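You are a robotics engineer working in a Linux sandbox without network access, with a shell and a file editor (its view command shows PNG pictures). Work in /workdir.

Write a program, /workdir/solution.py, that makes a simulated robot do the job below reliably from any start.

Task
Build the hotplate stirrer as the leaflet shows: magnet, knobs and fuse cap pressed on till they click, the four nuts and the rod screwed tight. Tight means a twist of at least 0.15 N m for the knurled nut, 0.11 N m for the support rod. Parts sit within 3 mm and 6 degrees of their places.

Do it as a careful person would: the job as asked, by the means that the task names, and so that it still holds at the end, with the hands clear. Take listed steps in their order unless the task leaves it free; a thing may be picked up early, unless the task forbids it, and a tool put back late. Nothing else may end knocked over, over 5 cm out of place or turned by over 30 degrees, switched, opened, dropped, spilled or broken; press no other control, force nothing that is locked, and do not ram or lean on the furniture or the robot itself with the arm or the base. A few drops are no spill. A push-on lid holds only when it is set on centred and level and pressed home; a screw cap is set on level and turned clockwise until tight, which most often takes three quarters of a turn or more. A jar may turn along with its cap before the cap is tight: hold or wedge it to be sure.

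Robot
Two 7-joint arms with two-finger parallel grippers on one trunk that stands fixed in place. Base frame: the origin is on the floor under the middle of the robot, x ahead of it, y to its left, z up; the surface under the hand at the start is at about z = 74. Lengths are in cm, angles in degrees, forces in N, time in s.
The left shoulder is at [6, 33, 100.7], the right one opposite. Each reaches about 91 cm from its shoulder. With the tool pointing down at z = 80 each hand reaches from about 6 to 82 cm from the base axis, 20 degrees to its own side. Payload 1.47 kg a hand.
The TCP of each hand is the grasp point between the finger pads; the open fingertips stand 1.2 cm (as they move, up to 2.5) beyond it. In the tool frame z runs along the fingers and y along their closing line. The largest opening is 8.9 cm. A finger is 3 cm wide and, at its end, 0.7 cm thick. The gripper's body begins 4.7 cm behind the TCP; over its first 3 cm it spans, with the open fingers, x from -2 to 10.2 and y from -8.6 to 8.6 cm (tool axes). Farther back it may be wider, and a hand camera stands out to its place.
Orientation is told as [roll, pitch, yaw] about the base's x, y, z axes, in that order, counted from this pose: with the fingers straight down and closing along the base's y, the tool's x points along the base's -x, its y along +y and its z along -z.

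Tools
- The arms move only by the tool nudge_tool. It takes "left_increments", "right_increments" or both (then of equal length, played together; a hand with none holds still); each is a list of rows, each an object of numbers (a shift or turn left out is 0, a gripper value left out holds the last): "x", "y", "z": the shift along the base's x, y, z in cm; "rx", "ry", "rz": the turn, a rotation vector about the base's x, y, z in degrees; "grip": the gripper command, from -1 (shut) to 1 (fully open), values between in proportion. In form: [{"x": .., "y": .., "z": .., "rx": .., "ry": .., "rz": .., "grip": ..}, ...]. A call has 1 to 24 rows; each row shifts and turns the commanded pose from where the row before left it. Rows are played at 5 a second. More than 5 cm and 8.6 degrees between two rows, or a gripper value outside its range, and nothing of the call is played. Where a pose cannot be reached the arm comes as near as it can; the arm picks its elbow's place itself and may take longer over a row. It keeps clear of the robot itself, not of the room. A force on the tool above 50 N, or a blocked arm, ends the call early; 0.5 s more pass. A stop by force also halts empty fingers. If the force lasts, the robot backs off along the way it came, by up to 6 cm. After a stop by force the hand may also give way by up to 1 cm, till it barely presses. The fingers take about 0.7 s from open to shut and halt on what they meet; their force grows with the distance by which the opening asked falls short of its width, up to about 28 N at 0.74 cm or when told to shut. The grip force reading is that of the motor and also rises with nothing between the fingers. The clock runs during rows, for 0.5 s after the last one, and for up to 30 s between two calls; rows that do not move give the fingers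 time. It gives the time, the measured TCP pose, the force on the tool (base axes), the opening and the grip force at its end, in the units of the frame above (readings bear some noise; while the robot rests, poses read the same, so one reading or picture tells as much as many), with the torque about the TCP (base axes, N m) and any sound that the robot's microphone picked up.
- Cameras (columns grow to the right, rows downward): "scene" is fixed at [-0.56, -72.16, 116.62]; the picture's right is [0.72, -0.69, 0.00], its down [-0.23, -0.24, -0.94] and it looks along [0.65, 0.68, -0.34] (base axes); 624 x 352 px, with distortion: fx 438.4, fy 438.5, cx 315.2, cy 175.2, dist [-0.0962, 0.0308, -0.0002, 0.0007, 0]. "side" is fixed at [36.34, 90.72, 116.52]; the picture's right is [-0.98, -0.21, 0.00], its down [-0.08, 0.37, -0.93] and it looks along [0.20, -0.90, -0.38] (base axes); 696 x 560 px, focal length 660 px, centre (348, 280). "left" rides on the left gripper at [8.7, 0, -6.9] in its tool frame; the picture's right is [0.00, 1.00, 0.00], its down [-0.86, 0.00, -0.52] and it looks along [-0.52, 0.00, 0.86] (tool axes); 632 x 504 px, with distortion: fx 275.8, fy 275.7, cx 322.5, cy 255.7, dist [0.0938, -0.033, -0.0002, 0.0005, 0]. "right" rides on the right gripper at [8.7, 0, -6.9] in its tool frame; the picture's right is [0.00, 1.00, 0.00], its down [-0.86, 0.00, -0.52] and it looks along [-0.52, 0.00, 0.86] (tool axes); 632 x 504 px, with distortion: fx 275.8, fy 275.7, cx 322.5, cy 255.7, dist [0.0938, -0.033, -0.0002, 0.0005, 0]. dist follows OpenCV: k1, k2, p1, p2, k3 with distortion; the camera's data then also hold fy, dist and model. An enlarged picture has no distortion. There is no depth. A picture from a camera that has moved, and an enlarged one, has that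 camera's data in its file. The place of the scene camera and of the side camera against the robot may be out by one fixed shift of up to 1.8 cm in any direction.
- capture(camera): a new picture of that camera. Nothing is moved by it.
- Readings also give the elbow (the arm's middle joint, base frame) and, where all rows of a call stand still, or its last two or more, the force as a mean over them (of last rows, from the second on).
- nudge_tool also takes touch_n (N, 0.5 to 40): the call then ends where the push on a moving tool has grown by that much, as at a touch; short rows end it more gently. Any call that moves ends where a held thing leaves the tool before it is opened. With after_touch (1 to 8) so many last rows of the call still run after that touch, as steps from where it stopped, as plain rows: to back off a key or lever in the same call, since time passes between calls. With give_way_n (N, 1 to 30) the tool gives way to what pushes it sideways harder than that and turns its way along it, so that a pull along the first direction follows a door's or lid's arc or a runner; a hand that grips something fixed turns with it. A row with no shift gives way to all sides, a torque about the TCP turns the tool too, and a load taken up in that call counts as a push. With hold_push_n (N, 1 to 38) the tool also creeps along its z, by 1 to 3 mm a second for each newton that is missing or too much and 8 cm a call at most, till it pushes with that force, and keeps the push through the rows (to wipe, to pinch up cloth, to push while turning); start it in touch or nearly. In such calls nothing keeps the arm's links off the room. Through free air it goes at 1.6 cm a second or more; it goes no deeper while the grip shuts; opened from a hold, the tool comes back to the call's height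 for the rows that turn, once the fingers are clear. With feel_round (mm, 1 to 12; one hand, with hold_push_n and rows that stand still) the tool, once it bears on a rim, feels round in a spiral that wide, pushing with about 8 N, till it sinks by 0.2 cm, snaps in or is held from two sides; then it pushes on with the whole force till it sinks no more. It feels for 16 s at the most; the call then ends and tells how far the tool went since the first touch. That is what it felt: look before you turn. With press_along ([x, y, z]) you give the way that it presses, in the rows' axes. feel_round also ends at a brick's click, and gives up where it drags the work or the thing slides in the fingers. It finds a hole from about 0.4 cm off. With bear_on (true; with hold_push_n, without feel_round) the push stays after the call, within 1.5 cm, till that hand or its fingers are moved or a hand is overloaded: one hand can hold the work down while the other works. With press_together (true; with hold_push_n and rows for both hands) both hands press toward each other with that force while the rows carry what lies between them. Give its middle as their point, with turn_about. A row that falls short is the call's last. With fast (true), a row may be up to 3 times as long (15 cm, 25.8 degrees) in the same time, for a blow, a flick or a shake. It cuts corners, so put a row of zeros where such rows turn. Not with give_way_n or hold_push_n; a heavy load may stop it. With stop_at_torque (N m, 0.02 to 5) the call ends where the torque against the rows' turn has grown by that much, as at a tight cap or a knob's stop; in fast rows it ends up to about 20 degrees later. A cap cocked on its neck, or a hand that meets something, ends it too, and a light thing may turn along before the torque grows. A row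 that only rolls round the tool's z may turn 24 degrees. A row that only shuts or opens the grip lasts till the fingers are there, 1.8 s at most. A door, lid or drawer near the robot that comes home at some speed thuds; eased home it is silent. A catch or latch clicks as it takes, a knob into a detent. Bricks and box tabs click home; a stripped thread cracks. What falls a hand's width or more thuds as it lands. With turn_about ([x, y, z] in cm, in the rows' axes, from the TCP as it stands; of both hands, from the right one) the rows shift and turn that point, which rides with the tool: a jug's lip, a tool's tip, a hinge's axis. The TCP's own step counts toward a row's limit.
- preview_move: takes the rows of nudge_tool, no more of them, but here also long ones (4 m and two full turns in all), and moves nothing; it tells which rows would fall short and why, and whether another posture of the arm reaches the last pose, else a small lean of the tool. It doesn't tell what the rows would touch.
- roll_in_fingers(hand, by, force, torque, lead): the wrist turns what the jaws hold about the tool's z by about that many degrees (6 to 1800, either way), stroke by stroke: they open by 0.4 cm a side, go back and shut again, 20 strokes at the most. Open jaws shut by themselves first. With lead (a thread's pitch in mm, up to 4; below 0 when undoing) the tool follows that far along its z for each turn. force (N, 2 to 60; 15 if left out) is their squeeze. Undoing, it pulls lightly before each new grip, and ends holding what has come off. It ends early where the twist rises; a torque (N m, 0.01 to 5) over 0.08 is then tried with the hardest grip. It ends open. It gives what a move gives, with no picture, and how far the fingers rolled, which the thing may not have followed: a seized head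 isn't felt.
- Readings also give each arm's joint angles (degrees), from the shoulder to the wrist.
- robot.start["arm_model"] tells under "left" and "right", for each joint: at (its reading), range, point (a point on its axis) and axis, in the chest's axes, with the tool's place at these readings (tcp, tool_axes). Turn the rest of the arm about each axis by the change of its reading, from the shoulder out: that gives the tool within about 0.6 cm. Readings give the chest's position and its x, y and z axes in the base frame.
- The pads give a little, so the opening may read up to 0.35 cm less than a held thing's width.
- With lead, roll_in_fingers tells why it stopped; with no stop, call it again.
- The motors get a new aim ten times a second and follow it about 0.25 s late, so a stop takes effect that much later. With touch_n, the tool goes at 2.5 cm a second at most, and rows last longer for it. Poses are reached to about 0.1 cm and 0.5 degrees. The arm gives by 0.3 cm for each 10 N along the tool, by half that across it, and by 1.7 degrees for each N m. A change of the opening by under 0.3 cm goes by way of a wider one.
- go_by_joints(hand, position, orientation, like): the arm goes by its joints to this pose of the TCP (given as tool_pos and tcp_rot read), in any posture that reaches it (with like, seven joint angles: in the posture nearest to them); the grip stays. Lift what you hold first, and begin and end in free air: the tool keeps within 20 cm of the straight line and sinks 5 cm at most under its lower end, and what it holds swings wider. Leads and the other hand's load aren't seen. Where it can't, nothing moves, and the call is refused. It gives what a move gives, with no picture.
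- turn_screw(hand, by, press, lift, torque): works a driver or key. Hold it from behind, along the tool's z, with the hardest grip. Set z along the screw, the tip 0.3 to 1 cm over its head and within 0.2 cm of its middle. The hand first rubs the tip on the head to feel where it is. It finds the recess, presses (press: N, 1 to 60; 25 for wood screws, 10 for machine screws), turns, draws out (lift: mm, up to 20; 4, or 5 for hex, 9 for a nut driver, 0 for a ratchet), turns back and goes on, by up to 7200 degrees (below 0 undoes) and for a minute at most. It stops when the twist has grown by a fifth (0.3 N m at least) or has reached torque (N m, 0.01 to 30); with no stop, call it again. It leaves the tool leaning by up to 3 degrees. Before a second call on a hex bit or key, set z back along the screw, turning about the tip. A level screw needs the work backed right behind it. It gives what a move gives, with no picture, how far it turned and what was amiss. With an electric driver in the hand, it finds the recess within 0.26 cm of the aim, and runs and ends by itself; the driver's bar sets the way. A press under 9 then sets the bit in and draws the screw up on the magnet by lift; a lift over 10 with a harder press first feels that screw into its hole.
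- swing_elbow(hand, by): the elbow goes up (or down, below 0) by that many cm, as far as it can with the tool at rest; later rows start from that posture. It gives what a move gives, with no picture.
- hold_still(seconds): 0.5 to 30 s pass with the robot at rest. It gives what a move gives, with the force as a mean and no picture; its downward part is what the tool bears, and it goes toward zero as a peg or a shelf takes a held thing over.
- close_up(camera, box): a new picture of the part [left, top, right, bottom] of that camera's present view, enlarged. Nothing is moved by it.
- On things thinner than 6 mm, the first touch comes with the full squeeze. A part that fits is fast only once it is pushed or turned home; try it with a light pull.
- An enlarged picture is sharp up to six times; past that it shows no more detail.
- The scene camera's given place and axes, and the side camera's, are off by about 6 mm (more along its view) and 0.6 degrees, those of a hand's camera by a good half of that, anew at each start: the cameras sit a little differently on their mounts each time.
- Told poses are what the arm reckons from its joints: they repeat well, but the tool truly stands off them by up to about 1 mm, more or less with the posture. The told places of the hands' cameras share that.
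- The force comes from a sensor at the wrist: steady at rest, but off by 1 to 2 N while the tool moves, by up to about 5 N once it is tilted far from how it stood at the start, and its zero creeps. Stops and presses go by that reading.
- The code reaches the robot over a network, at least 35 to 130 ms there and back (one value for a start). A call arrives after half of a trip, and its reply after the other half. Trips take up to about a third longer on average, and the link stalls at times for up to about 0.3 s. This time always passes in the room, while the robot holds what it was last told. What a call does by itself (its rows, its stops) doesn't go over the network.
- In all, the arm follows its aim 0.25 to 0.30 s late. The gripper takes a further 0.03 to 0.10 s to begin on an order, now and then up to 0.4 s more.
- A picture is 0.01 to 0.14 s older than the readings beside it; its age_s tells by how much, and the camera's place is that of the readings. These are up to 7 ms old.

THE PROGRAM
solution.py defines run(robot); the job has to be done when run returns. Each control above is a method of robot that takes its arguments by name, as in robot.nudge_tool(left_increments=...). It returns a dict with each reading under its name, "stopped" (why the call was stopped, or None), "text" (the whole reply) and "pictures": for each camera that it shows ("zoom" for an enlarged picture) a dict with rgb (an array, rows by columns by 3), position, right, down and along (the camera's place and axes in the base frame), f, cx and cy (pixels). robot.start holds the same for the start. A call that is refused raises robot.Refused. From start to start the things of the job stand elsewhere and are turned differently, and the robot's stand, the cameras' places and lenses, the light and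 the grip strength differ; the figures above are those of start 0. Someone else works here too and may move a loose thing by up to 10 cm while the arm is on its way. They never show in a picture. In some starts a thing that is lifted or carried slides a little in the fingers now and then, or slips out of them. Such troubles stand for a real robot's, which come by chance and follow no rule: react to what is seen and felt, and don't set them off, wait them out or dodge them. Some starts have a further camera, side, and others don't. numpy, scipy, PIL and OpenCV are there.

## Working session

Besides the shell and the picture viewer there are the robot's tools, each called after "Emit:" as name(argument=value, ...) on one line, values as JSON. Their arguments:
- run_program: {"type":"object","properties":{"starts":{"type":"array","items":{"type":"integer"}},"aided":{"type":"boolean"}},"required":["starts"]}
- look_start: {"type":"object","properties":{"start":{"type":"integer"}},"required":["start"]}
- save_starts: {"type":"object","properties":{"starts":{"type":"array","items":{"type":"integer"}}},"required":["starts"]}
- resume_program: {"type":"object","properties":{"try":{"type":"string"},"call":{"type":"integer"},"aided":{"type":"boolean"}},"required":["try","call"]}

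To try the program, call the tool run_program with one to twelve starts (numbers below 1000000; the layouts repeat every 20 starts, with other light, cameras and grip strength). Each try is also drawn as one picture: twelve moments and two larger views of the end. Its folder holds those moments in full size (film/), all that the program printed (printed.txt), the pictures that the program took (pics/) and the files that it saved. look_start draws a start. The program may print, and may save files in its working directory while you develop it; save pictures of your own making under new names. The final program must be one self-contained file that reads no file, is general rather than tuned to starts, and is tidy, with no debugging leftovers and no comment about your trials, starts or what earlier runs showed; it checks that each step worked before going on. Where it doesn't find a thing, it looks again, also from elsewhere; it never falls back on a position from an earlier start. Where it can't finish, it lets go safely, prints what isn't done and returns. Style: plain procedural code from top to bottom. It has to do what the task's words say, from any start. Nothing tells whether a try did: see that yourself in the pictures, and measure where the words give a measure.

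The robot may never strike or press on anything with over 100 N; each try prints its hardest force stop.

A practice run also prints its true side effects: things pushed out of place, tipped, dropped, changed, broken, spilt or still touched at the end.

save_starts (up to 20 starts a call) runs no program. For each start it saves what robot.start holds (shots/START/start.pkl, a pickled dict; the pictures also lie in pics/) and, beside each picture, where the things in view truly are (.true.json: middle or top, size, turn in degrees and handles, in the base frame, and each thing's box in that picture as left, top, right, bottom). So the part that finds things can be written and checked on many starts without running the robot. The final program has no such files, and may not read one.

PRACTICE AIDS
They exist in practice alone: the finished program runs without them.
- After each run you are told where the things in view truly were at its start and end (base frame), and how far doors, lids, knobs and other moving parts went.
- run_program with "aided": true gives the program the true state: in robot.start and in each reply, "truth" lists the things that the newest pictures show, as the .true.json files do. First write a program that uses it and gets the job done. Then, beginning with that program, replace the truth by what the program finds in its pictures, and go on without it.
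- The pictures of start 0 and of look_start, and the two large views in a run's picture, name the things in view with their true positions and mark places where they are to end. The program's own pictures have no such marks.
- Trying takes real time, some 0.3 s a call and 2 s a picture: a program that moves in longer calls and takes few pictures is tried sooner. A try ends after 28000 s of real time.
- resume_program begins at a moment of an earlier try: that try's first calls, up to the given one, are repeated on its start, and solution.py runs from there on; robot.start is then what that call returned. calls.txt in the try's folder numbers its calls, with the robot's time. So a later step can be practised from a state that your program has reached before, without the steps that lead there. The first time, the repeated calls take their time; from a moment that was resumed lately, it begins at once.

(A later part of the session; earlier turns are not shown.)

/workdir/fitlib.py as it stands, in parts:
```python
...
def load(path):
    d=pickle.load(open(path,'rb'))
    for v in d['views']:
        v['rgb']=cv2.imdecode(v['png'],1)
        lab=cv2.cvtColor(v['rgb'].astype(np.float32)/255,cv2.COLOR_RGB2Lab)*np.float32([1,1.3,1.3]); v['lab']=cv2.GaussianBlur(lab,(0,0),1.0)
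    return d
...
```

```bash
cd /workdir; grep -n "screw_down" runs/018_start104/trace.txt | head; n=$(grep -n "put_in" runs/018_start104/trace.txt | head -1 | cut -d: -f1); sed -n "$((n-14)),$((n+62))p" runs/018_start104/trace.txt | cut -c1-260
```

```text
73:[78 164 281] screw_down ('rod', 11.31, 5, 6.0, 7.1, 4)
[57 134 236] inspect #3 housing [42.98 -3.51 78.6 ] yaw 0.0 tilt 0.0 support 0.68 moved [0.05 0.13 0.02] TRUE [42.9, -3.6, 78.7] 0 T0
[57 134 238] housing_place [0. 0.] cpu 1.0
[57 134 238] build_in ('rod', 11.31, 5, 6.0, 7.1, 4)
[58 140 243]    . nudge 7  r [40.84, 12.17, 103.01] [0.0, -0.2, -57.8] F[-0.5, -0.6, -0.1] T[0.08, -0.08, -0.01] w8.88/0 q[32, 20, 25, 82, -9, 79, -64]  
[60 143 246]    . nudge 10  r [40.88, 12.0, 103.03] [0.3, -0.2, 2.2] F[-0.2, 0.2, -0.1] T[-0.04, -0.03, -0.01] w8.88/0 q[26, 21, 34, 83, -12, 79, -123]  
[61 143 248] inspect #4 rod [40.6  12.3  85.21] yaw 0.0 tilt 0.0 support 0.86 moved [-0.24  0.19  0.17] 
[61 143 248] plan right cost 0.9 lean 0 drop 0.00 take [40.61 12.3  93.13] w56 put [54.29  1.51 99.33] w35 cpu 0.1
[61 143 248] pick rod
[62 145 249]    . nudge 1  r [40.62, 12.31, 103.11] [-0.2, 0.2, -3.8] F[0.0, -0.4, 0.0] T[0.05, 0.01, -0.01] w2.95/0 q[27, 22, 33, 82, -12, 80, -116]  
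[63 146 251]    . nudge 4  r [40.63, 12.33, 96.62] [-0.2, 0.2, -3.8] F[0.2, -0.2, 0.5] T[0.03, 0.03, 0.0] w2.95/0 q[26, 23, 32, 91, -13, 70, -115]  
[64 149 254]    . nudge 10 {'touch_n': 4} r [40.58, 12.33, 93.1] [0.2, -0.3, -3.8] F[0.0, 0.3, 0.3] T[-0.04, 0.0, 0.0] w2.95/0 q[26, 24, 32, 96, -14, 64, -114]  
[65 150 257]    . nudge 1  r [40.58, 12.33, 93.09] [0.2, -0.3, -3.8] F[-0.13, 0.18, 0.27] T[-0.06, 0.01, 0.0] w1.00/28 q[26, 24, 32, 96, -14, 64, -114]  
[65 150 257] lift
[66 152 260]    . nudge 5 {'touch_n': 9} r [40.58, 12.35, 95.12] [0.2, -0.3, -3.7] F[-0.2, 0.2, -1.7] T[-0.03, -0.02, -0.01] w1.00/28 q[26, 23, 32, 94, -13, 67, -115]  
[66 152 260] put_in ('rod', 11.31, 5, 6.0, 7.1, 4)
[67 154 263]    . nudge 8  r [54.32, 1.48, 100.83] [-0.2, 0.0, 0.0] F[-0.2, 0.0, -1.3] T[0.0, -0.04, -0.01] w1.00/28 q[14, 26, 29, 78, -13, 79, -137]  
[68 154 264] check_hold #5 rod [54.41  1.41 92.85] yaw -0.0 tilt 0.4 support 0.91 moved [ 0.09 -0.04 -0.  ] 
[69 154 265] track_housing #6 housing [42.9  -3.66 78.67] yaw -0.0 tilt 0.0 support 0.79 moved [-0.08 -0.16  0.02] TRUE [42.9, -3.6, 78.7] 0 T0
[70 155 267]    . nudge 1  r [54.1, 1.36, 100.87] [0.4, -0.1, 0.0] F[0.1, 0.0, -1.6] T[-0.01, 0.02, 0.0] w1.00/28 q[14, 25, 29, 80, -12, 78, -137]  
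[71 156 268]    . nudge 1  r [53.99, 1.41, 100.79] [-0.3, -0.5, 0.0] F[0.0, 0.2, -1.2] T[-0.04, 0.01, 0.0] w1.00/28 q[14, 25, 29, 80, -13, 78, -137]  
[72 156 269]    . nudge 1  r [54.13, 1.35, 100.86] [0.4, -0.1, 0.0] F[0.1, 0.0, -1.8] T[-0.01, 0.02, 0.0] w1.00/28 q[14, 26, 29, 80, -12, 78, -137]  
[73 158 270]    . nudge 2 {'touch_n': 4} r [54.09, 1.3, 100.17] [-0.3, -0.5, 0.0] F[-0.2, 0.1, -1.7] T[-0.03, -0.02, 0.0] w1.00/28 q[14, 25, 29, 81, -13, 77, -137]  
[74 158 272]    . nudge 1  r [54.15, 1.41, 100.13] [0.4, -0.1, 0.0] F[-0.2, 0.1, -1.2] T[-0.02, -0.04, 0.0] w1.00/28 q[14, 26, 29, 81, -12, 77, -137]  
[75 159 273]    . nudge 1  r [54.0, 1.41, 100.19] [0.3, -0.1, 0.0] F[-0.1, 0.1, -1.2] T[-0.02, -0.01, 0.0] w1.00/27 q[14, 25, 29, 81, -12, 77, -137]  
[76 160 274]    . nudge 1  r [54.11, 1.29, 100.14] [-0.3, -0.5, 0.0] F[0.1, 0.2, -1.9] T[-0.03, 0.01, 0.0] w1.00/28 q[14, 25, 29, 81, -13, 77, -137]  
[77 162 278]    . nudge 9 {'touch_n': 2.5} r [54.12, 1.36, 99.28] [-0.3, -0.5, 0.0] F[-0.2, 0.2, -1.5] T[-0.03, -0.03, 0.0] w1.00/27 q[14, 26, 29, 82, -13, 75, -137] stopped in row 9 (right hand): the force on the tool changed by as much as was asked; the  
[78 164 281]    . nudge 5 {'hold_push_n': 4} r [54.27, 1.41, 99.05] [0.0, -0.9, -0.1] F[2.95, 1.51, 1.25] T[0.01, -0.02, -0.01] w1.00/28 q[14, 26, 29, 83, -13, 74, -136]  
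[78 164 281] screw_down ('rod', 11.31, 5, 6.0, 7.1, 4)
[78 164 281] free_windings (15, 339) cpu 0.1
[79 170 292]    . nudge 24 {'stop_at_torque': 0.08} r [54.32, 1.44, 98.98] [-0.1, -0.9, 168.5] F[-7.5, -0.4, 3.9] T[-0.06, 0.16, 0.01] w0.96/28 q[34, 24, 2, 81, 0, 75, 47]  
[80 173 299]    . nudge 13 {'stop_at_torque': 0.08} r [54.26, 1.42, 98.93] [-0.3, -0.9, 64.3] F[4.2, 5.9, 1.4] T[0.11, 0.1, 0.02] w0.96/28 q[45, 23, -12, 83, 5, 73, 148]  
[81 175 300]    . nudge 1  r [54.27, 1.43, 98.93] [-0.3, -0.8, 64.3] F[0.28, 0.18, -0.44] T[-0.02, 0.0, 0.0] w1.73/0 q[45, 23, -12, 83, 5, 73, 148]  
[82 178 305]    . nudge 14  r [54.23, 1.02, 98.61] [-0.4, -0.7, 20.4] F[-0.1, 0.9, -0.6] T[0.0, -0.04, 0.0] w1.73/0 q[10, 26, 34, 84, -15, 74, -156]  
[83 179 306]    . nudge 1  r [54.57, 1.32, 99.0] [0.2, 0.2, 20.3] F[0.4, 0.1, -0.1] T[-0.02, 0.05, 0.0] w1.73/0 q[10, 28, 34, 80, -15, 76, -156]  
[84 180 308]    . nudge 1  r [54.58, 1.42, 99.11] [0.1, 0.2, 20.3] F[0.4, 0.2, -0.4] T[-0.03, 0.07, 0.0] w1.73/0 q[10, 28, 34, 80, -15, 77, -156]  
[85 180 308]    . nudge 1  r [54.69, 1.29, 99.0] [-0.1, -0.3, 20.8] F[0.1, -0.2, 0.0] T[0.02, 0.02, 0.0] w1.73/0 q[10, 28, 34, 81, -16, 76, -156]  
[86 182 310]    . nudge 1  r [54.57, 1.53, 98.99] [0.0, -0.3, 20.7] F[0.21, 2.44, -0.27] T[0.15, -0.03, -0.02] w1.00/17 q[10, 28, 34, 81, -16, 76, -156]  
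[87 186 319]    . nudge 14 {'stop_at_torque': 0.08} r [54.55, 1.55, 98.89] [-0.1, -0.4, 56.1] F[-1.5, 3.5, 0.0] T[0.02, 0.06, 0.02] w0.96/16 q[45, 24, -12, 82, 5, 74, 156]  
[88 188 320]    . nudge 1  r [54.62, 1.31, 98.92] [-0.1, -0.4, 56.1] F[-0.64, 0.85, -0.21] T[-0.03, 0.01, 0.0] w1.73/0 q[45, 24, -12, 82, 5, 74, 156]  
[89 191 324]    . nudge 14  r [54.65, 1.36, 98.95] [-0.1, -0.4, 20.6] F[0.7, 0.3, 0.0] T[-0.05, 0.11, 0.0] w1.73/0 q[11, 27, 33, 81, -15, 76, -156]  
[90 192 325]    . nudge 1  r [54.58, 1.32, 98.92] [0.1, 0.1, 20.4] F[0.2, -0.2, -0.1] T[0.03, 0.02, 0.0] w1.73/0 q[11, 28, 33, 81, -15, 76, -156]  
[91 193 327]    . nudge 1  r [54.53, 1.44, 98.89] [-0.1, 0.3, 20.6] F[-0.51, 1.51, 0.05] T[0.04, -0.01, 0.01] w1.00/17 q[11, 28, 33, 80, -15, 77, -156]  
[92 196 334]    . nudge 14 {'stop_at_torque': 0.08} r [54.5, 1.46, 98.81] [0.0, -0.2, 56.1] F[-0.6, 3.9, -0.1] T[0.04, 0.07, 0.02] w1.00/17 q[45, 24, -13, 82, 6, 74, 156]  
[93 197 335]    . nudge 1  r [54.61, 1.34, 98.8] [-0.2, 0.3, 56.1] F[-0.29, 0.78, -0.15] T[0.01, -0.05, 0.0] w1.73/0 q[45, 25, -13, 81, 5, 75, 156]  
[94 201 339]    . nudge 14  r [54.57, 1.36, 98.72] [-0.1, 0.2, 20.5] F[0.0, 0.1, -0.4] T[-0.01, 0.0, 0.0] w1.73/0 q[11, 28, 32, 81, -15, 76, -156]  
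[95 201 340]    . nudge 1  r [54.68, 1.32, 98.88] [-0.1, 0.2, 20.3] F[-0.1, -0.2, -0.3] T[0.02, -0.01, 0.0] w1.73/0 q[11, 28, 32, 80, -15, 76, -156]  
[96 202 342]    . nudge 1  r [54.56, 1.36, 98.84] [0.4, -0.1, 20.2] F[-0.2, -0.1, 0.0] T[0.01, -0.03, 0.0] w1.73/0 q[11, 27, 32, 81, -14, 76, -156]  
[97 203 343]    . nudge 1  r [54.56, 1.34, 98.82] [-0.3, -0.2, 20.8] F[-0.1, 0.4, -0.2] T[-0.07, -0.02, 0.0] w1.73/0 q[11, 27, 32, 81, -15, 76, -156]  
[98 204 345]    . nudge 1  r [54.53, 1.45, 98.81] [-0.2, -0.2, 20.9] F[-0.6, 1.72, -0.13] T[0.02, 0.03, 0.0] w1.00/16 q[11, 27, 32, 81, -15, 76, -157]  
[99 208 353]    . nudge 14 {'stop_at_torque': 0.08} r [54.48, 1.45, 98.67] [-0.2, -0.3, 55.9] F[-1.9, 2.6, -0.1] T[0.07, 0.08, 0.02] w1.00/16 q[46, 24, -13, 82, 6, 74, 156]  
[100 209 354]    . nudge 1  r [54.57, 1.37, 98.71] [-0.2, -0.3, 56.4] F[-0.36, 0.56, -0.27] T[0.0, -0.03, 0.01] w1.63/0 q[46, 24, -13, 82, 6, 74, 156]  
[101 212 358]    . nudge 14  r [54.54, 1.44, 98.69] [-0.2, -0.1, 20.3] F[0.3, 0.3, -0.2] T[-0.04, 0.04, -0.01] w1.63/0 q[11, 27, 32, 81, -15, 75, -156]  
[102 213 360]    . nudge 1  r [54.61, 1.3, 98.67] [-0.2, -0.1, 20.2] F[0.1, -0.1, 0.0] T[0.01, 0.02, -0.01] w1.63/0 q[11, 27, 32, 81, -15, 75, -156]  
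[103 214 361]    . nudge 1  r [54.61, 1.29, 98.67] [0.1, 0.3, 20.2] F[0.3, -0.2, -0.3] T[0.03, 0.04, 0.0] w1.63/0 q[11, 28, 32, 81, -15, 76, -156]  
[104 215 362]    . nudge 1  r [54.63, 1.42, 98.77] [-0.1, -0.2, 20.2] F[0.1, 0.4, -0.4] T[-0.07, 0.01, 0.0] w1.63/0 q[11, 28, 32, 81, -15, 76, -156]  
[105 216 364]    . nudge 1  r [54.61, 1.48, 98.77] [0.0, -0.2, 20.3] F[0.42, 1.49, -0.41] T[0.01, 0.03, -0.01] w1.00/16 q[11, 27, 32, 81, -15, 75, -156]  
[106 219 371]    . nudge 14 {'stop_at_torque': 0.08} r [54.51, 1.49, 98.65] [0.3, -0.3, 55.9] F[-1.9, 2.1, -0.1] T[-0.06, 0.01, 0.02] w0.96/17 q[46, 25, -13, 82, 6, 74, 156]  
[107 220 373]    . nudge 1  r [54.59, 1.36, 98.66] [0.3, -0.3, 55.9] F[-0.55, 0.43, -0.26] T[0.09, -0.02, 0.0] w1.73/0 q[45, 25, -13, 82, 6, 74, 156]  
[108 224 377]    . nudge 14  r [54.63, 1.41, 98.64] [0.2, -0.3, 20.9] F[0.0, -0.3, -0.2] T[0.04, -0.01, 0.0] w1.73/0 q[11, 27, 32, 82, -15, 75, -157]  
[109 224 379]    . nudge 1  r [54.61, 1.41, 98.54] [-0.3, 0.0, 20.7] F[-0.2, 0.4, -0.2] T[-0.06, -0.03, 0.0] w1.73/0 q[11, 28, 32, 81, -15, 76, -156]  
[110 225 380]    . nudge 1  r [54.65, 1.32, 98.69] [0.4, 0.1, 20.7] F[-0.4, 0.1, -0.9] T[-0.02, -0.06, 0.0] w1.73/0 q[11, 28, 32, 81, -14, 76, -157]  
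[111 226 381]    . nudge 1  r [54.54, 1.34, 98.52] [-0.3, 0.0, 20.7] F[0.1, 0.1, -0.3] T[-0.01, 0.0, 0.0] w1.73/0 q[11, 27, 32, 82, -15, 75, -156]  
[112 227 382]    . nudge 1  r [54.52, 1.43, 98.51] [-0.1, -0.1, 20.9] F[-0.39, 1.55, -0.26] T[0.04, 0.05, 0.01] w1.00/18 q[11, 27, 32, 82, -15, 75, -156]  
[113 231 391]    . nudge 14 {'stop_at_torque': 0.08} r [54.49, 1.46, 98.41] [0.0, 0.1, 56.3] F[-1.1, 2.2, -0.6] T[-0.03, 0.05, 0.02] w1.00/17 q[46, 25, -13, 82, 6, 74, 156]  
[114 232 393]    . nudge 1  r [54.56, 1.29, 98.43] [-0.2, -0.1, 56.4] F[-0.43, 0.66, -0.35] T[0.01, -0.02, 0.0] w1.73/0 q[45, 24, -13, 82, 6, 74, 156]  
[115 235 397]    . nudge 14  r [54.45, 1.42, 98.42] [-0.4, -0.1, 20.2] F[-0.1, 0.1, -0.5] T[0.0, -0.02, 0.0] w1.73/0 q[11, 27, 32, 82, -15, 75, -156]  
[116 236 398]    . nudge 1  r [54.72, 1.3, 98.54] [-0.1, 0.3, 20.1] F[0.0, 0.4, -0.5] T[-0.06, 0.0, 0.0] w1.73/0 q[11, 28, 32, 81, -15, 76, -156]  
[117 236 399]    . nudge 1  r [54.58, 1.3, 98.56] [0.3, 0.0, 20.1] F[0.0, 0.8, -0.3] T[-0.12, -0.01, 0.0] w1.73/0 q[11, 27, 32, 82, -14, 75, -156]  
[118 237 400]    . nudge 1  r [54.57, 1.39, 98.53] [0.1, -0.4, 20.1] F[-0.2, -0.1, -0.3] T[0.01, -0.02, 0.0] w1.73/0 q[11, 27, 32, 82, -15, 75, -156]  
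[119 238 402]    . nudge 1  r [54.56, 1.44, 98.53] [0.1, -0.4, 19.7] F[0.28, 0.6, -0.45] T[-0.06, 0.01, 0.02] w1.00/16 q[11, 27, 32, 82, -15, 75, -155]  
[120 242 411]    . nudge 14 {'stop_at_torque': 0.08} r [54.5, 1.46, 98.44] [0.2, -0.3, 56.4] F[-1.9, 1.0, 0.0] T[0.0, -0.04, -0.02] w1.00/16 q[46, 25, -13, 82, 6, 74, 155]  
[121 243 412]    . nudge 1  r [54.61, 1.38, 98.39] [0.2, -0.3, 56.4] F[-0.82, 0.33, -0.41] T[-0.05, -0.04, 0.0] w1.63/0 q[45, 25, -13, 82, 6, 74, 155]  
[122 246 415]    . nudge 14  r [54.6, 1.49, 98.43] [0.0, -0.4, 20.6] F[-0.2, 0.9, -0.6] T[-0.13, -0.04, -0.01] w1.63/0 q[11, 27, 32, 82, -15, 75, -156]  
[123 247 416]    . nudge 1  r [54.61, 1.32, 98.52] [-0.2, 0.3, 20.4] F[-0.1, 0.4, -0.4] T[-0.05, -0.02, 0.0] w1.63/0 q[11, 28, 32, 81, -15, 76, -156]  
[124 248 418]    . nudge 1  r [54.57, 1.45, 98.5] [0.1, 0.1, 20.2] F[-0.09, 2.86, -0.36] T[-0.05, 0.03, -0.02] w1.00/17 q[11, 28, 32, 81, -15, 75, -156]  
[125 249 420]    . nudge 14 {'stop_at_torque': 0.08} r [54.64, 1.39, 98.5] [0.2, 0.1, -3.8] F[1.6, 3.2, -0.2] T[-0.06, -0.08, -0.05] w1.00/17 q[14, 27, 29, 81, -13, 75, -133] stopped in row 3 (right hand): the torque grew by the amount asked; the commanded pos
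[126 250 422]    . nudge 1  r [54.54, 1.4, 98.5] [0.2, 0.1, -3.8] F[0.43, 1.0, -0.46] T[-0.05, -0.01, 0.0] w1.63/0 q[14, 27, 29, 82, -13, 75, -133]  
```

```bash
cd /workdir; n=$(grep -n "^\[126 " runs/018_start104/trace.txt | head -1 | cut -d: -f1); sed -n "$n,\$p" runs/018_start104/trace.txt | grep -v "nudge 1  r.*w1.[67]" | cut -c1-230 | head -50; echo ....; tail -8 runs/018_start104/trace.txt | cut -c1-250
```

```text
[130 254 426]    . nudge 1  r [54.62, 1.4, 98.6] [0.2, -0.4, -3.8] F[0.33, 0.72, -0.57] T[-0.01, -0.02, 0.0] w1.00/28 q[14, 26, 29, 82, -13, 74, -133]  
[131 261 437]    . nudge 24 {'stop_at_torque': 0.15} r [54.57, 1.28, 98.58] [0.0, -0.3, -51.8] F[-2.0, -2.9, 0.7] T[-0.1, 0.06, 0.03] w0.96/28 q[19, 26, 22, 82, -10, 74, -87]  
[133 262 440]    . nudge 1  r [54.56, 1.36, 98.57] [-0.2, -0.3, -51.8] F[-1.93, -1.13, -0.09] T[-0.09, 0.08, -0.01] w0.96/18 q[19, 26, 22, 81, -10, 75, -87]  
[134 264 442]    . nudge 11 {'stop_at_torque': 0.08} r [54.56, 1.26, 98.58] [-0.1, -0.1, -60.2] F[-0.8, 0.3, -0.5] T[-0.05, -0.04, -0.01] w1.00/16 q[20, 26, 20, 82, -9, 75, -79] stopped in row 2 (right hand): the torque grew by th
[137 267 445]    . nudge 1  r [54.55, 1.33, 98.57] [-0.3, -0.1, -60.2] F[-2.7, -1.49, 0.18] T[-0.05, 0.05, 0.02] w1.00/28 q[20, 26, 20, 81, -9, 75, -79]  
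[138 275 459]    . nudge 24 {'stop_at_torque': 0.15} r [54.45, 1.32, 98.55] [-0.2, -0.3, -108.0] F[-5.7, -2.8, 1.2] T[-0.13, 0.0, 0.03] w1.00/28 q[25, 25, 14, 81, -6, 75, -33]  
[142 279 465]    . nudge 1  r [54.5, 1.42, 98.56] [-0.3, 0.2, -108.2] F[-2.81, 0.87, -0.16] T[0.01, -0.03, -0.02] w1.00/13 q[25, 25, 14, 82, -6, 74, -33]  
[143 282 469]    . nudge 9 {'stop_at_torque': 0.08} r [54.6, 1.22, 98.5] [0.2, 0.2, 119.5] F[-0.2, 1.0, -0.2] T[-0.06, 0.0, 0.03] w1.00/13 q[39, 24, -4, 82, 2, 74, 95] stopped in row 8 (right hand): the torque grew by the amount a
[148 286 474]    . nudge 1  r [54.58, 1.28, 98.58] [0.0, -0.2, 119.5] F[-1.25, -0.25, -0.35] T[-0.08, 0.02, 0.0] w1.00/28 q[38, 24, -4, 82, 2, 74, 94]  
[149 294 487]    . nudge 24 {'stop_at_torque': 0.15} r [54.47, 1.34, 98.6] [0.2, 0.1, 71.7] F[-4.2, -1.2, 0.0] T[-0.06, 0.08, 0.05] w1.00/28 q[44, 25, -11, 82, 5, 74, 141]  
[151 299 494]    . nudge 13  r [54.57, 1.34, 98.53] [-0.1, 0.0, 20.2] F[0.1, 0.3, -0.6] T[-0.04, 0.0, -0.01] w1.73/0 q[9, 28, 35, 81, -16, 76, -155]  
[152 300 495]    . nudge 1  r [54.56, 1.43, 98.54] [0.1, 0.0, 20.2] F[-0.45, 1.51, -0.57] T[0.01, 0.0, -0.02] w1.00/17 q[9, 28, 35, 81, -16, 76, -155]  
[153 301 498]    . nudge 14 {'stop_at_torque': 0.08} r [54.66, 1.31, 98.58] [-0.1, 0.0, -31.5] F[-0.6, 0.3, -0.5] T[0.0, -0.04, -0.02] w1.00/17 q[15, 27, 27, 81, -12, 75, -106] stopped in row 3 (right hand): the torque grew by the
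[158 306 503]    . nudge 1  r [54.56, 1.34, 98.45] [0.3, 0.2, -31.0] F[0.47, 0.52, -0.65] T[0.03, -0.01, 0.0] w1.00/28 q[14, 26, 27, 82, -12, 74, -107]  
[159 313 515]    . nudge 24 {'stop_at_torque': 0.15} r [54.5, 1.28, 98.45] [0.0, 0.3, -79.0] F[-2.9, -0.7, -0.3] T[-0.12, 0.03, 0.03] w1.00/28 q[20, 25, 20, 82, -8, 74, -61]  
[164 317 521]    . nudge 1  r [54.52, 1.29, 98.57] [-0.1, 0.3, -79.0] F[-1.57, -0.28, -0.37] T[-0.04, -0.03, -0.01] w1.00/17 q[20, 25, 20, 82, -8, 74, -61]  
[165 318 523]    . nudge 10 {'stop_at_torque': 0.08} r [54.47, 1.35, 98.58] [0.1, 0.2, -95.6] F[0.0, 1.6, -0.7] T[0.0, -0.06, 0.0] w1.00/17 q[22, 25, 18, 82, -8, 74, -44] stopped in row 3 (right hand): the torque grew by the amoun
[169 322 528]    . nudge 1  r [54.5, 1.4, 98.56] [-0.4, -0.3, -95.5] F[-2.36, -0.48, -0.14] T[-0.01, -0.06, 0.01] w1.00/27 q[22, 26, 18, 81, -8, 75, -44]  
[170 329 540]    . nudge 24 {'stop_at_torque': 0.15} r [54.49, 1.42, 98.55] [-0.3, -0.5, -143.4] F[-3.0, -0.4, -0.1] T[-0.06, -0.06, 0.06] w0.96/28 q[27, 25, 11, 81, -4, 75, 1]  
[173 332 545]    . nudge 1  r [54.52, 1.44, 98.54] [-0.1, 0.2, -143.6] F[-0.57, 1.38, -0.69] T[0.03, -0.1, -0.02] w0.96/17 q[27, 24, 11, 82, -5, 74, 2]  
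[174 333 546]    . nudge 7 {'stop_at_torque': 0.08} r [54.54, 1.44, 98.54] [-0.2, 0.2, -153.2] F[-0.3, 2.9, -0.7] T[0.0, -0.05, -0.03] w1.00/14 q[28, 24, 10, 82, -4, 74, 11] stopped in row 2 (right hand): the torque grew by the am
[179 337 552]    . nudge 1  r [54.58, 1.47, 98.52] [-0.3, 0.3, -153.2] F[0.16, 0.97, -0.8] T[-0.01, -0.11, 0.01] w1.00/28 q[28, 24, 10, 82, -4, 74, 11]  
[180 344 563]    . nudge 24 {'stop_at_torque': 0.15} r [54.59, 1.4, 98.52] [0.0, 0.1, 158.9] F[-0.3, -0.3, -0.7] T[0.05, -0.03, 0.03] w1.00/28 q[33, 24, 3, 82, -1, 74, 57]  
[184 347 567]    . nudge 1  r [54.6, 1.38, 98.54] [0.2, 0.1, 158.6] F[-0.4, -0.29, -0.72] T[0.0, -0.01, -0.02] w1.00/17 q[33, 24, 3, 81, -2, 74, 58]  
[185 348 570]    . nudge 5 {'stop_at_torque': 0.08} r [54.6, 1.35, 98.55] [0.2, 0.1, 145.6] F[0.0, -0.3, -0.8] T[-0.03, -0.04, 0.0] w1.00/16 q[34, 24, 1, 81, -1, 74, 70] stopped in row 3 (right hand): the torque grew by the amount
[187 350 573]    . nudge 1  r [54.6, 1.35, 98.55] [0.2, 0.1, 145.6] F[-0.38, -0.08, -0.8] T[-0.01, -0.05, 0.0] w1.00/28 q[34, 24, 1, 82, -1, 74, 70]  
[188 358 585]    . nudge 24 {'stop_at_torque': 0.15} r [54.52, 1.25, 98.53] [0.4, 0.3, 97.5] F[-3.4, -4.1, 0.1] T[-0.03, -0.05, 0.07] w0.96/28 q[40, 25, -6, 81, 2, 75, 116]  
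[190 363 589]    . nudge 12  r [54.66, 1.37, 98.59] [0.1, -0.1, 20.3] F[-0.7, -0.8, -0.2] T[0.08, -0.11, 0.0] w1.73/0 q[8, 28, 37, 81, -17, 76, -155]  
[194 366 593]    . nudge 1  r [54.57, 1.45, 98.52] [0.3, 0.0, 20.3] F[-0.22, 0.84, -0.82] T[0.0, -0.12, -0.01] w1.00/17 q[8, 29, 37, 81, -17, 76, -155]  
[195 368 596]    . nudge 14 {'stop_at_torque': 0.08} r [54.62, 1.36, 98.5] [0.1, 0.1, -30.2] F[-0.5, 0.4, -0.6] T[-0.07, -0.15, -0.02] w1.00/17 q[14, 27, 29, 82, -13, 75, -107] stopped in row 3 (right hand): the torque grew by the
[197 370 599]    . nudge 1  r [54.62, 1.36, 98.5] [0.1, 0.1, -30.2] F[-0.68, 0.4, -0.71] T[-0.03, -0.12, -0.01] w0.96/28 q[14, 27, 29, 82, -13, 75, -107]  
[198 377 609]    . nudge 24 {'stop_at_torque': 0.15} r [54.52, 1.31, 98.5] [-0.1, -0.2, -78.1] F[-4.6, -3.3, 0.3] T[-0.07, -0.02, 0.03] w1.00/28 q[19, 26, 21, 82, -10, 75, -61]  
[203 382 616]    . nudge 1  r [54.53, 1.26, 98.51] [-0.2, 0.1, -78.1] F[-2.91, -1.58, 0.13] T[0.03, -0.02, -0.02] w1.00/13 q[19, 26, 21, 82, -9, 74, -61]  
[204 383 618]    . nudge 10 {'stop_at_torque': 0.08} r [54.47, 1.41, 98.48] [-0.2, 0.0, -125.4] F[-1.2, 0.7, -0.8] T[-0.05, -0.09, -0.03] w1.00/14 q[24, 25, 15, 82, -6, 74, -16] stopped in row 3 (right hand): the torque grew by th
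[209 388 623]    . nudge 1  r [54.5, 1.44, 98.52] [0.0, -0.4, -125.3] F[-1.44, 0.42, -0.9] T[0.02, -0.04, 0.02] w1.00/28 q[24, 25, 14, 81, -6, 75, -15]  
[210 394 633]    . nudge 24 {'stop_at_torque': 0.15} r [54.52, 1.43, 98.52] [-0.2, -0.5, -173.2] F[-3.4, 0.9, -0.2] T[-0.04, -0.02, 0.07] w0.96/28 q[29, 25, 8, 81, -3, 75, 30]  
[212 397 637]    . nudge 1  r [54.55, 1.43, 98.54] [-0.2, 0.0, -173.5] F[0.1, 1.76, -0.87] T[-0.03, -0.09, -0.03] w0.96/14 q[29, 24, 8, 82, -3, 74, 31]  
[213 399 641]    . nudge 6 {'stop_at_torque': 0.08} r [54.56, 1.31, 98.54] [0.1, -0.4, 110.3] F[-1.4, 0.8, -0.2] T[-0.04, -0.12, 0.0] w1.00/14 q[37, 24, -3, 82, 2, 74, 104] stopped in row 5 (right hand): the torque grew by the amo
[215 403 646]    . nudge 12  r [54.55, 1.36, 98.56] [0.0, -0.6, 20.7] F[-1.0, 0.3, -0.5] T[-0.04, -0.15, -0.01] w1.63/0 q[7, 28, 38, 82, -18, 75, -155]  
[217 405 648]    . nudge 1  r [54.59, 1.42, 98.59] [0.4, 0.1, 20.4] F[-1.83, 1.65, -0.58] T[-0.07, -0.06, -0.04] w1.00/28 q[8, 29, 37, 81, -17, 76, -155]  
[218 412 665]    . nudge 24 {'stop_at_torque': 0.15} r [54.52, 1.39, 98.58] [0.3, 0.5, -27.6] F[-1.9, 3.0, -0.4] T[-0.05, -0.01, 0.09] w0.96/28 q[13, 27, 30, 82, -13, 75, -109]  
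[223 417 673]    . nudge 1  r [54.68, 1.35, 98.5] [-0.1, 0.0, -27.5] F[-0.37, 0.14, -0.85] T[-0.05, -0.08, 0.0] w0.96/13 q[13, 27, 30, 81, -14, 75, -109]  
[224 419 677]    . nudge 12 {'stop_at_torque': 0.08} r [54.47, 1.39, 98.5] [-0.3, -0.2, -94.7] F[-0.3, 0.7, -1.2] T[0.02, -0.1, 0.0] w1.00/14 q[20, 26, 19, 81, -8, 75, -45] stopped in row 5 (right hand): the torque grew by the amo
[227 422 682]    . nudge 1  r [54.51, 1.34, 98.48] [-0.3, -0.2, -94.7] F[-2.17, -0.45, -0.65] T[-0.01, -0.01, 0.0] w1.00/28 q[20, 26, 19, 81, -8, 75, -45]  
[228 430 696]    . nudge 24 {'stop_at_torque': 0.15} r [54.51, 1.42, 98.49] [-0.1, -0.4, -142.3] F[-3.4, 1.1, -0.9] T[0.07, -0.04, 0.03] w0.96/28 q[26, 25, 13, 81, -5, 75, 1]  
[230 432 699]    . nudge 1  r [54.5, 1.44, 98.53] [0.1, -0.1, -142.7] F[-1.52, 1.25, -0.9] T[-0.01, -0.11, -0.03] w0.96/18 q[26, 25, 12, 82, -6, 74, 1]  
[231 434 704]    . nudge 7 {'stop_at_torque': 0.08} r [54.61, 1.18, 98.53] [0.1, -0.1, 115.8] F[-1.3, -0.2, -1.0] T[0.0, -0.11, -0.04] w1.00/16 q[36, 24, -2, 82, 1, 74, 99] stopped in row 5 (right hand): the torque grew by the amo
[233 438 709]    . nudge 12  r [54.68, 1.15, 98.49] [0.3, 0.0, 20.7] F[-0.5, -0.1, -1.1] T[0.0, -0.1, -0.01] w1.73/0 q[7, 28, 38, 82, -17, 76, -155]  
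[237 441 713]    . nudge 1  r [54.59, 1.45, 98.47] [0.0, 0.3, 21.2] F[-0.54, 2.09, -1.1] T[0.01, -0.13, 0.0] w1.00/28 q[8, 29, 38, 81, -18, 76, -155]  
[238 448 727]    . nudge 24 {'stop_at_torque': 0.15} r [54.67, 1.34, 98.52] [-0.2, 0.2, -27.0] F[-1.4, 1.5, -1.0] T[0.03, -0.13, 0.03] w0.96/28 q[13, 27, 30, 81, -14, 76, -110]  
....
[266 491 797]    . nudge 24 {'stop_at_torque': 0.15} r [54.54, 1.18, 98.52] [-0.4, -0.3, -91.3] F[-2.6, -0.6, -0.8] T[0.05, -0.22, -0.01] w1.00/28 q[20, 26, 21, 81, -9, 75, -48] stopped in row 15 (right hand): the torque grew by the amount asked; the
[266 491 797] let_go
[267 492 798]    . nudge 1  r [54.54, 1.18, 98.53] [-0.4, -0.3, -91.3] F[-1.15, -0.3, -1.01] T[0.03, -0.12, -0.01] w1.73/0 q[20, 26, 21, 81, -9, 75, -48]  
[268 493 800]    . nudge 4  r [54.59, 1.26, 102.47] [-0.4, -0.3, -91.3] F[-0.8, -0.1, -1.0] T[0.01, -0.13, -0.01] w1.73/0 q[20, 26, 21, 74, -9, 82, -48]  
[269 493 802] seen_home #7 rod [54.25  1.35 90.49] yaw 64.3 tilt 0.2 support 0.50 moved [ 0.04  0.01 -0.08] 
[269 493 802] DONE rod
[270 499 807]    . nudge 23  r [56.79, -56.8, 106.53] [-0.3, 0.0, -151.5] F[-0.6, 0.2, -0.4] T[-0.03, -0.09, -0.01] w1.73/0 q[-19, 18, -8, 79, 3, 84, -55]  
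[271 500 808]    . nudge 2  r [56.75, -56.59, 103.95] [0.2, -0.3, -151.5] F[-0.9, 0.2, -0.8] T[-0.03, -0.14, -0.01] w1.73/0 q[-18, 16, -8, 84, 2, 80, -55]  
```

```bash
cd /workdir; grep -n -i "roll\|rod" runs/013_start*/printed.txt runs/014*/printed.txt | cut -c1-330 | head -20; tail -30 runs/013_start60/printed.txt | cut -c1-260; ls runs/013_start60 runs/014*
```

```text
runs/013_start40/printed.txt:8:roll 100.3 [64.2, 6.81, 100.47] [-0.2, 0.1, -0.2] F [0.03, -0.13, -0.36] w 1.59  ['fingers rolled: 1060.0', 'strokes: 7']
runs/013_start40/printed.txt:11:roll 167.1 [64.13, 6.83, 100.41] [0.1, -0.5, -11.2] F [0.14, 0.05, -0.48] w 1.73  ['fingers rolled: 1090.0', 'strokes: 7']
runs/013_start60/printed.txt:50:roll 254.0 [50.79, -3.37, 84.99] [0.4, 0.5, 49.9] F [0.34, 0.27, 0.22] w 3.16  ['fingers rolled: 1210.0', 'strokes: 7']
runs/013_start60/printed.txt:53:roll 332.1 [50.82, -3.31, 84.88] [0.9, 0.1, 65.5] F [0.27, 0.07, 0.39] w 3.16 the twist at the wrist rose to the torque asked for ['fingers rolled: 894.0', 'strokes: 9']
runs/013_start60/printed.txt:64:roll 371.2 [50.4, 1.5, 86.81] [0.0, 0.1, -179.7] F [0.33, 0.22, 0.49] w 0.0 the grip shut on nothing ['fingers rolled: 0.0', 'strokes: 0']
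runs/013_start60/printed.txt:67:roll 373.4 [50.41, 1.5, 86.81] [0.0, 0.1, -179.7] F [0.33, 0.19, 0.47] w 0.0 the jaws are shut, and hold nothing ['fingers rolled: 0.0', 'strokes: 0']
runs/014_start40/printed.txt:2:roll 200.0 280 [64.39, 7.11, 100.46] [-0.2, 0.0, 57.7] F [0.48, 0.08, -0.42] [-0.03, 0.05, 0.01] w 1.59 0.0 [11, 37, 21, 61, -12, 84, -92] the twist at the wrist rose to the torque asked for ['fingers rolled: 97.0', 'strokes: 4']
rel 168.8 [55.85, 1.67, 89.68] [0.0, 0.2, 0.5] F [0.1, -0.3, -0.4] w 2.83  []
   T [('housing', [53.7, 1.6, 78.7], -90.0, 0), ('r plate', [55.8, 1.6, 82.7], -90.0, 0)]
   T []
grip 181.3 [44.58, -35.7, 77.3] [-0.1, 0.1, -0.1] F [0.4, 0.03, 0.23] w 2.16  []
   T []
touch 190.9 [50.82, -3.33, 85.61] [0.0, -0.3, 0.5] F [0.4, 0.5, 0.2] w 2.13 stopped in row 10 (right hand): the force on the tool changed by as mu []
push 192.5 [50.89, -3.33, 85.6] [0.0, -0.4, 0.5] F [-1.0, -0.44, 3.54] w 2.05  []
   T []
roll 254.0 [50.79, -3.37, 84.99] [0.4, 0.5, 49.9] F [0.34, 0.27, 0.22] w 3.16  ['fingers rolled: 1210.0', 'strokes: 7']
    None
   T []
roll 332.1 [50.82, -3.31, 84.88] [0.9, 0.1, 65.5] F [0.27, 0.07, 0.39] w 3.16 the twist at the wrist rose to the torque asked for ['fingers rolled: 894.0', 'strokes: 9']
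    the twist at the wrist rose to the torque asked for
   T []
rel 334.1 [50.83, -3.25, 89.89] [0.9, 0.0, 65.5] F [0.3, 0.2, 0.0] w 3.16  []
   T [('housing', [53.7, 1.6, 78.7], -90.0, 0)]
   T []
grip 342.4 [48.54, -23.27, 77.31] [0.3, 0.3, 0.0] F [0.29, 0.25, 0.47] w 2.16  []
   T []
touch 354.3 [50.38, 1.47, 87.93] [-0.1, -0.1, 0.5] F [0.8, 0.1, 0.1] w 2.16  []
push 355.9 [50.39, 1.46, 87.18] [-0.1, -0.2, 0.5] F [0.44, 0.19, 0.26] w 2.16  []
   T []
roll 371.2 [50.4, 1.5, 86.81] [0.0, 0.1, -179.7] F [0.33, 0.22, 0.49] w 0.0 the grip shut on nothing ['fingers rolled: 0.0', 'strokes: 0']
    the grip shut on nothing
   T []
roll 373.4 [50.41, 1.5, 86.81] [0.0, 0.1, -179.7] F [0.33, 0.19, 0.47] w 0.0 the jaws are shut, and hold nothing ['fingers rolled: 0.0', 'strokes: 0']
    the jaws are shut, and hold nothing
   T []
rel 375.4 [50.34, 1.48, 91.86] [0.0, 0.2, -179.7] F [0.6, 0.0, 0.2] w 0.0  []
   T [('housing', [53.7, 1.6, 78.7], -90.0, 0)]
runs/013_start60:
calls.txt
film
film.png
log.pkl
pics
printed.txt
solution.py

runs/014_start40:
calls.txt
film
film.png
log.pkl
pics
printed.txt
solution.py
```

```bash
cd /workdir; cat runs/014_start40/printed.txt | cut -c1-300 | head -8; grep -n "roll_in" -A2 runs/014_start40/solution.py runs/013_start40/solution.py | head -30; head -14 runs/013_start40/printed.txt | cut -c1-250; python3 - <<'E'
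import pickle
L=pickle.load(open('/workdir/runs/014_start40/log.pkl','rb'))
print(type(L), len(L))
for x in (L if isinstance(L,list) else list(L.items()))[:3]: print(str(x)[:1500])
E
```

```text
now 168.3 230 [64.1, 6.82, 100.41] [0.1, -0.5, -11.2] F [0.24, 0.01, -0.62] [0.0, 0.02, 0.01] w 1.73 0.0 [5, 38, 32, 62, -19, 84, -158]  []
roll 200.0 280 [64.39, 7.11, 100.46] [-0.2, 0.0, 57.7] F [0.48, 0.08, -0.42] [-0.03, 0.05, 0.01] w 1.59 0.0 [11, 37, 21, 61, -12, 84, -92] the twist at the wrist rose to the torque asked for ['fingers rolled: 97.0', 'strokes: 4']
runs/014_start40/solution.py:127:        r=upd(robot.roll_in_fingers(hand=h,by=by,force=force,torque=torque,lead=lead)); brief('roll',h,r); print('   ',r['stopped'])
runs/014_start40/solution.py-128-        tp(snap(robot,h,'roll '+tag,pose(h)[0]-[0,0,2.5],3),tag)
runs/014_start40/solution.py-129-def run(robot):
--
runs/014_start40/solution.py:134:            r=upd(robot.roll_in_fingers(hand=h,by=720,force=15,torque=.14,lead=1.25)); show('roll',h,r); snap(robot,h,'rod',[*b,81.5],2)
runs/014_start40/solution.py-135-            if r['stopped']: break
runs/014_start40/solution.py-136-        return
--
runs/014_start40/solution.py:148:    r=upd(robot.roll_in_fingers(hand=h,by=720,force=15,torque=.2,lead=1.0)); show('roll',h,r); snap(robot,h,'nut',pose(h)[0]-[0,0,2.5],3)
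--
runs/013_start40/solution.py:127:        r=upd(robot.roll_in_fingers(hand=h,by=by,force=force,torque=torque,lead=lead)); brief('roll',h,r); print('   ',r['stopped'])
runs/013_start40/solution.py-128-        tp(snap(robot,h,'roll '+tag,pose(h)[0]-[0,0,2.5],3),tag)
runs/013_start40/solution.py-129-def run(robot):
{'name': 'hotplate housing', 'centre': [52.8, 1.8, 78.7], 'size': [15.6, 25.7, 9.4], 'yaw': -90.0, 'tilt': 0, 'foot_top_z': [74.0, 83.3]}
grip 20.9 [47.71, 18.18, 94.54] [-0.1, 0.4, 0.1] F [-0.05, -0.21, -0.21] w 1.0  []
[]
[]
touch 31.9 [64.38, 6.7, 100.53] [-0.1, -0.3, -19.7] F [0.4, -0.7, -1.8] w 1.0 stopped in row 15 (left hand): the force on the tool changed by as muc []
push 33.4 [64.37, 6.7, 100.53] [0.0, -0.2, -19.7] F [1.24, -1.93, 2.32] w 1.0  []
[]
roll 100.3 [64.2, 6.81, 100.47] [-0.2, 0.1, -0.2] F [0.03, -0.13, -0.36] w 1.59  ['fingers rolled: 1060.0', 'strokes: 7']
    None
   T []
roll 167.1 [64.13, 6.83, 100.41] [0.1, -0.5, -11.2] F [0.14, 0.05, -0.48] w 1.73  ['fingers rolled: 1090.0', 'strokes: 7']
    None
   T []
[]
<class 'list'> 2
{'tag': 'rod', 'hand': 'left', 'pos': [64.1, 6.82, 100.41], 'rot': [0.1, -0.5, -11.2], 'width': 1.73, 'truth': None}
{'tag': 'rod', 'hand': 'left', 'pos': [64.39, 7.11, 100.46], 'rot': [-0.2, 0.0, 57.7], 'width': 1.59, 'truth': None}
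```

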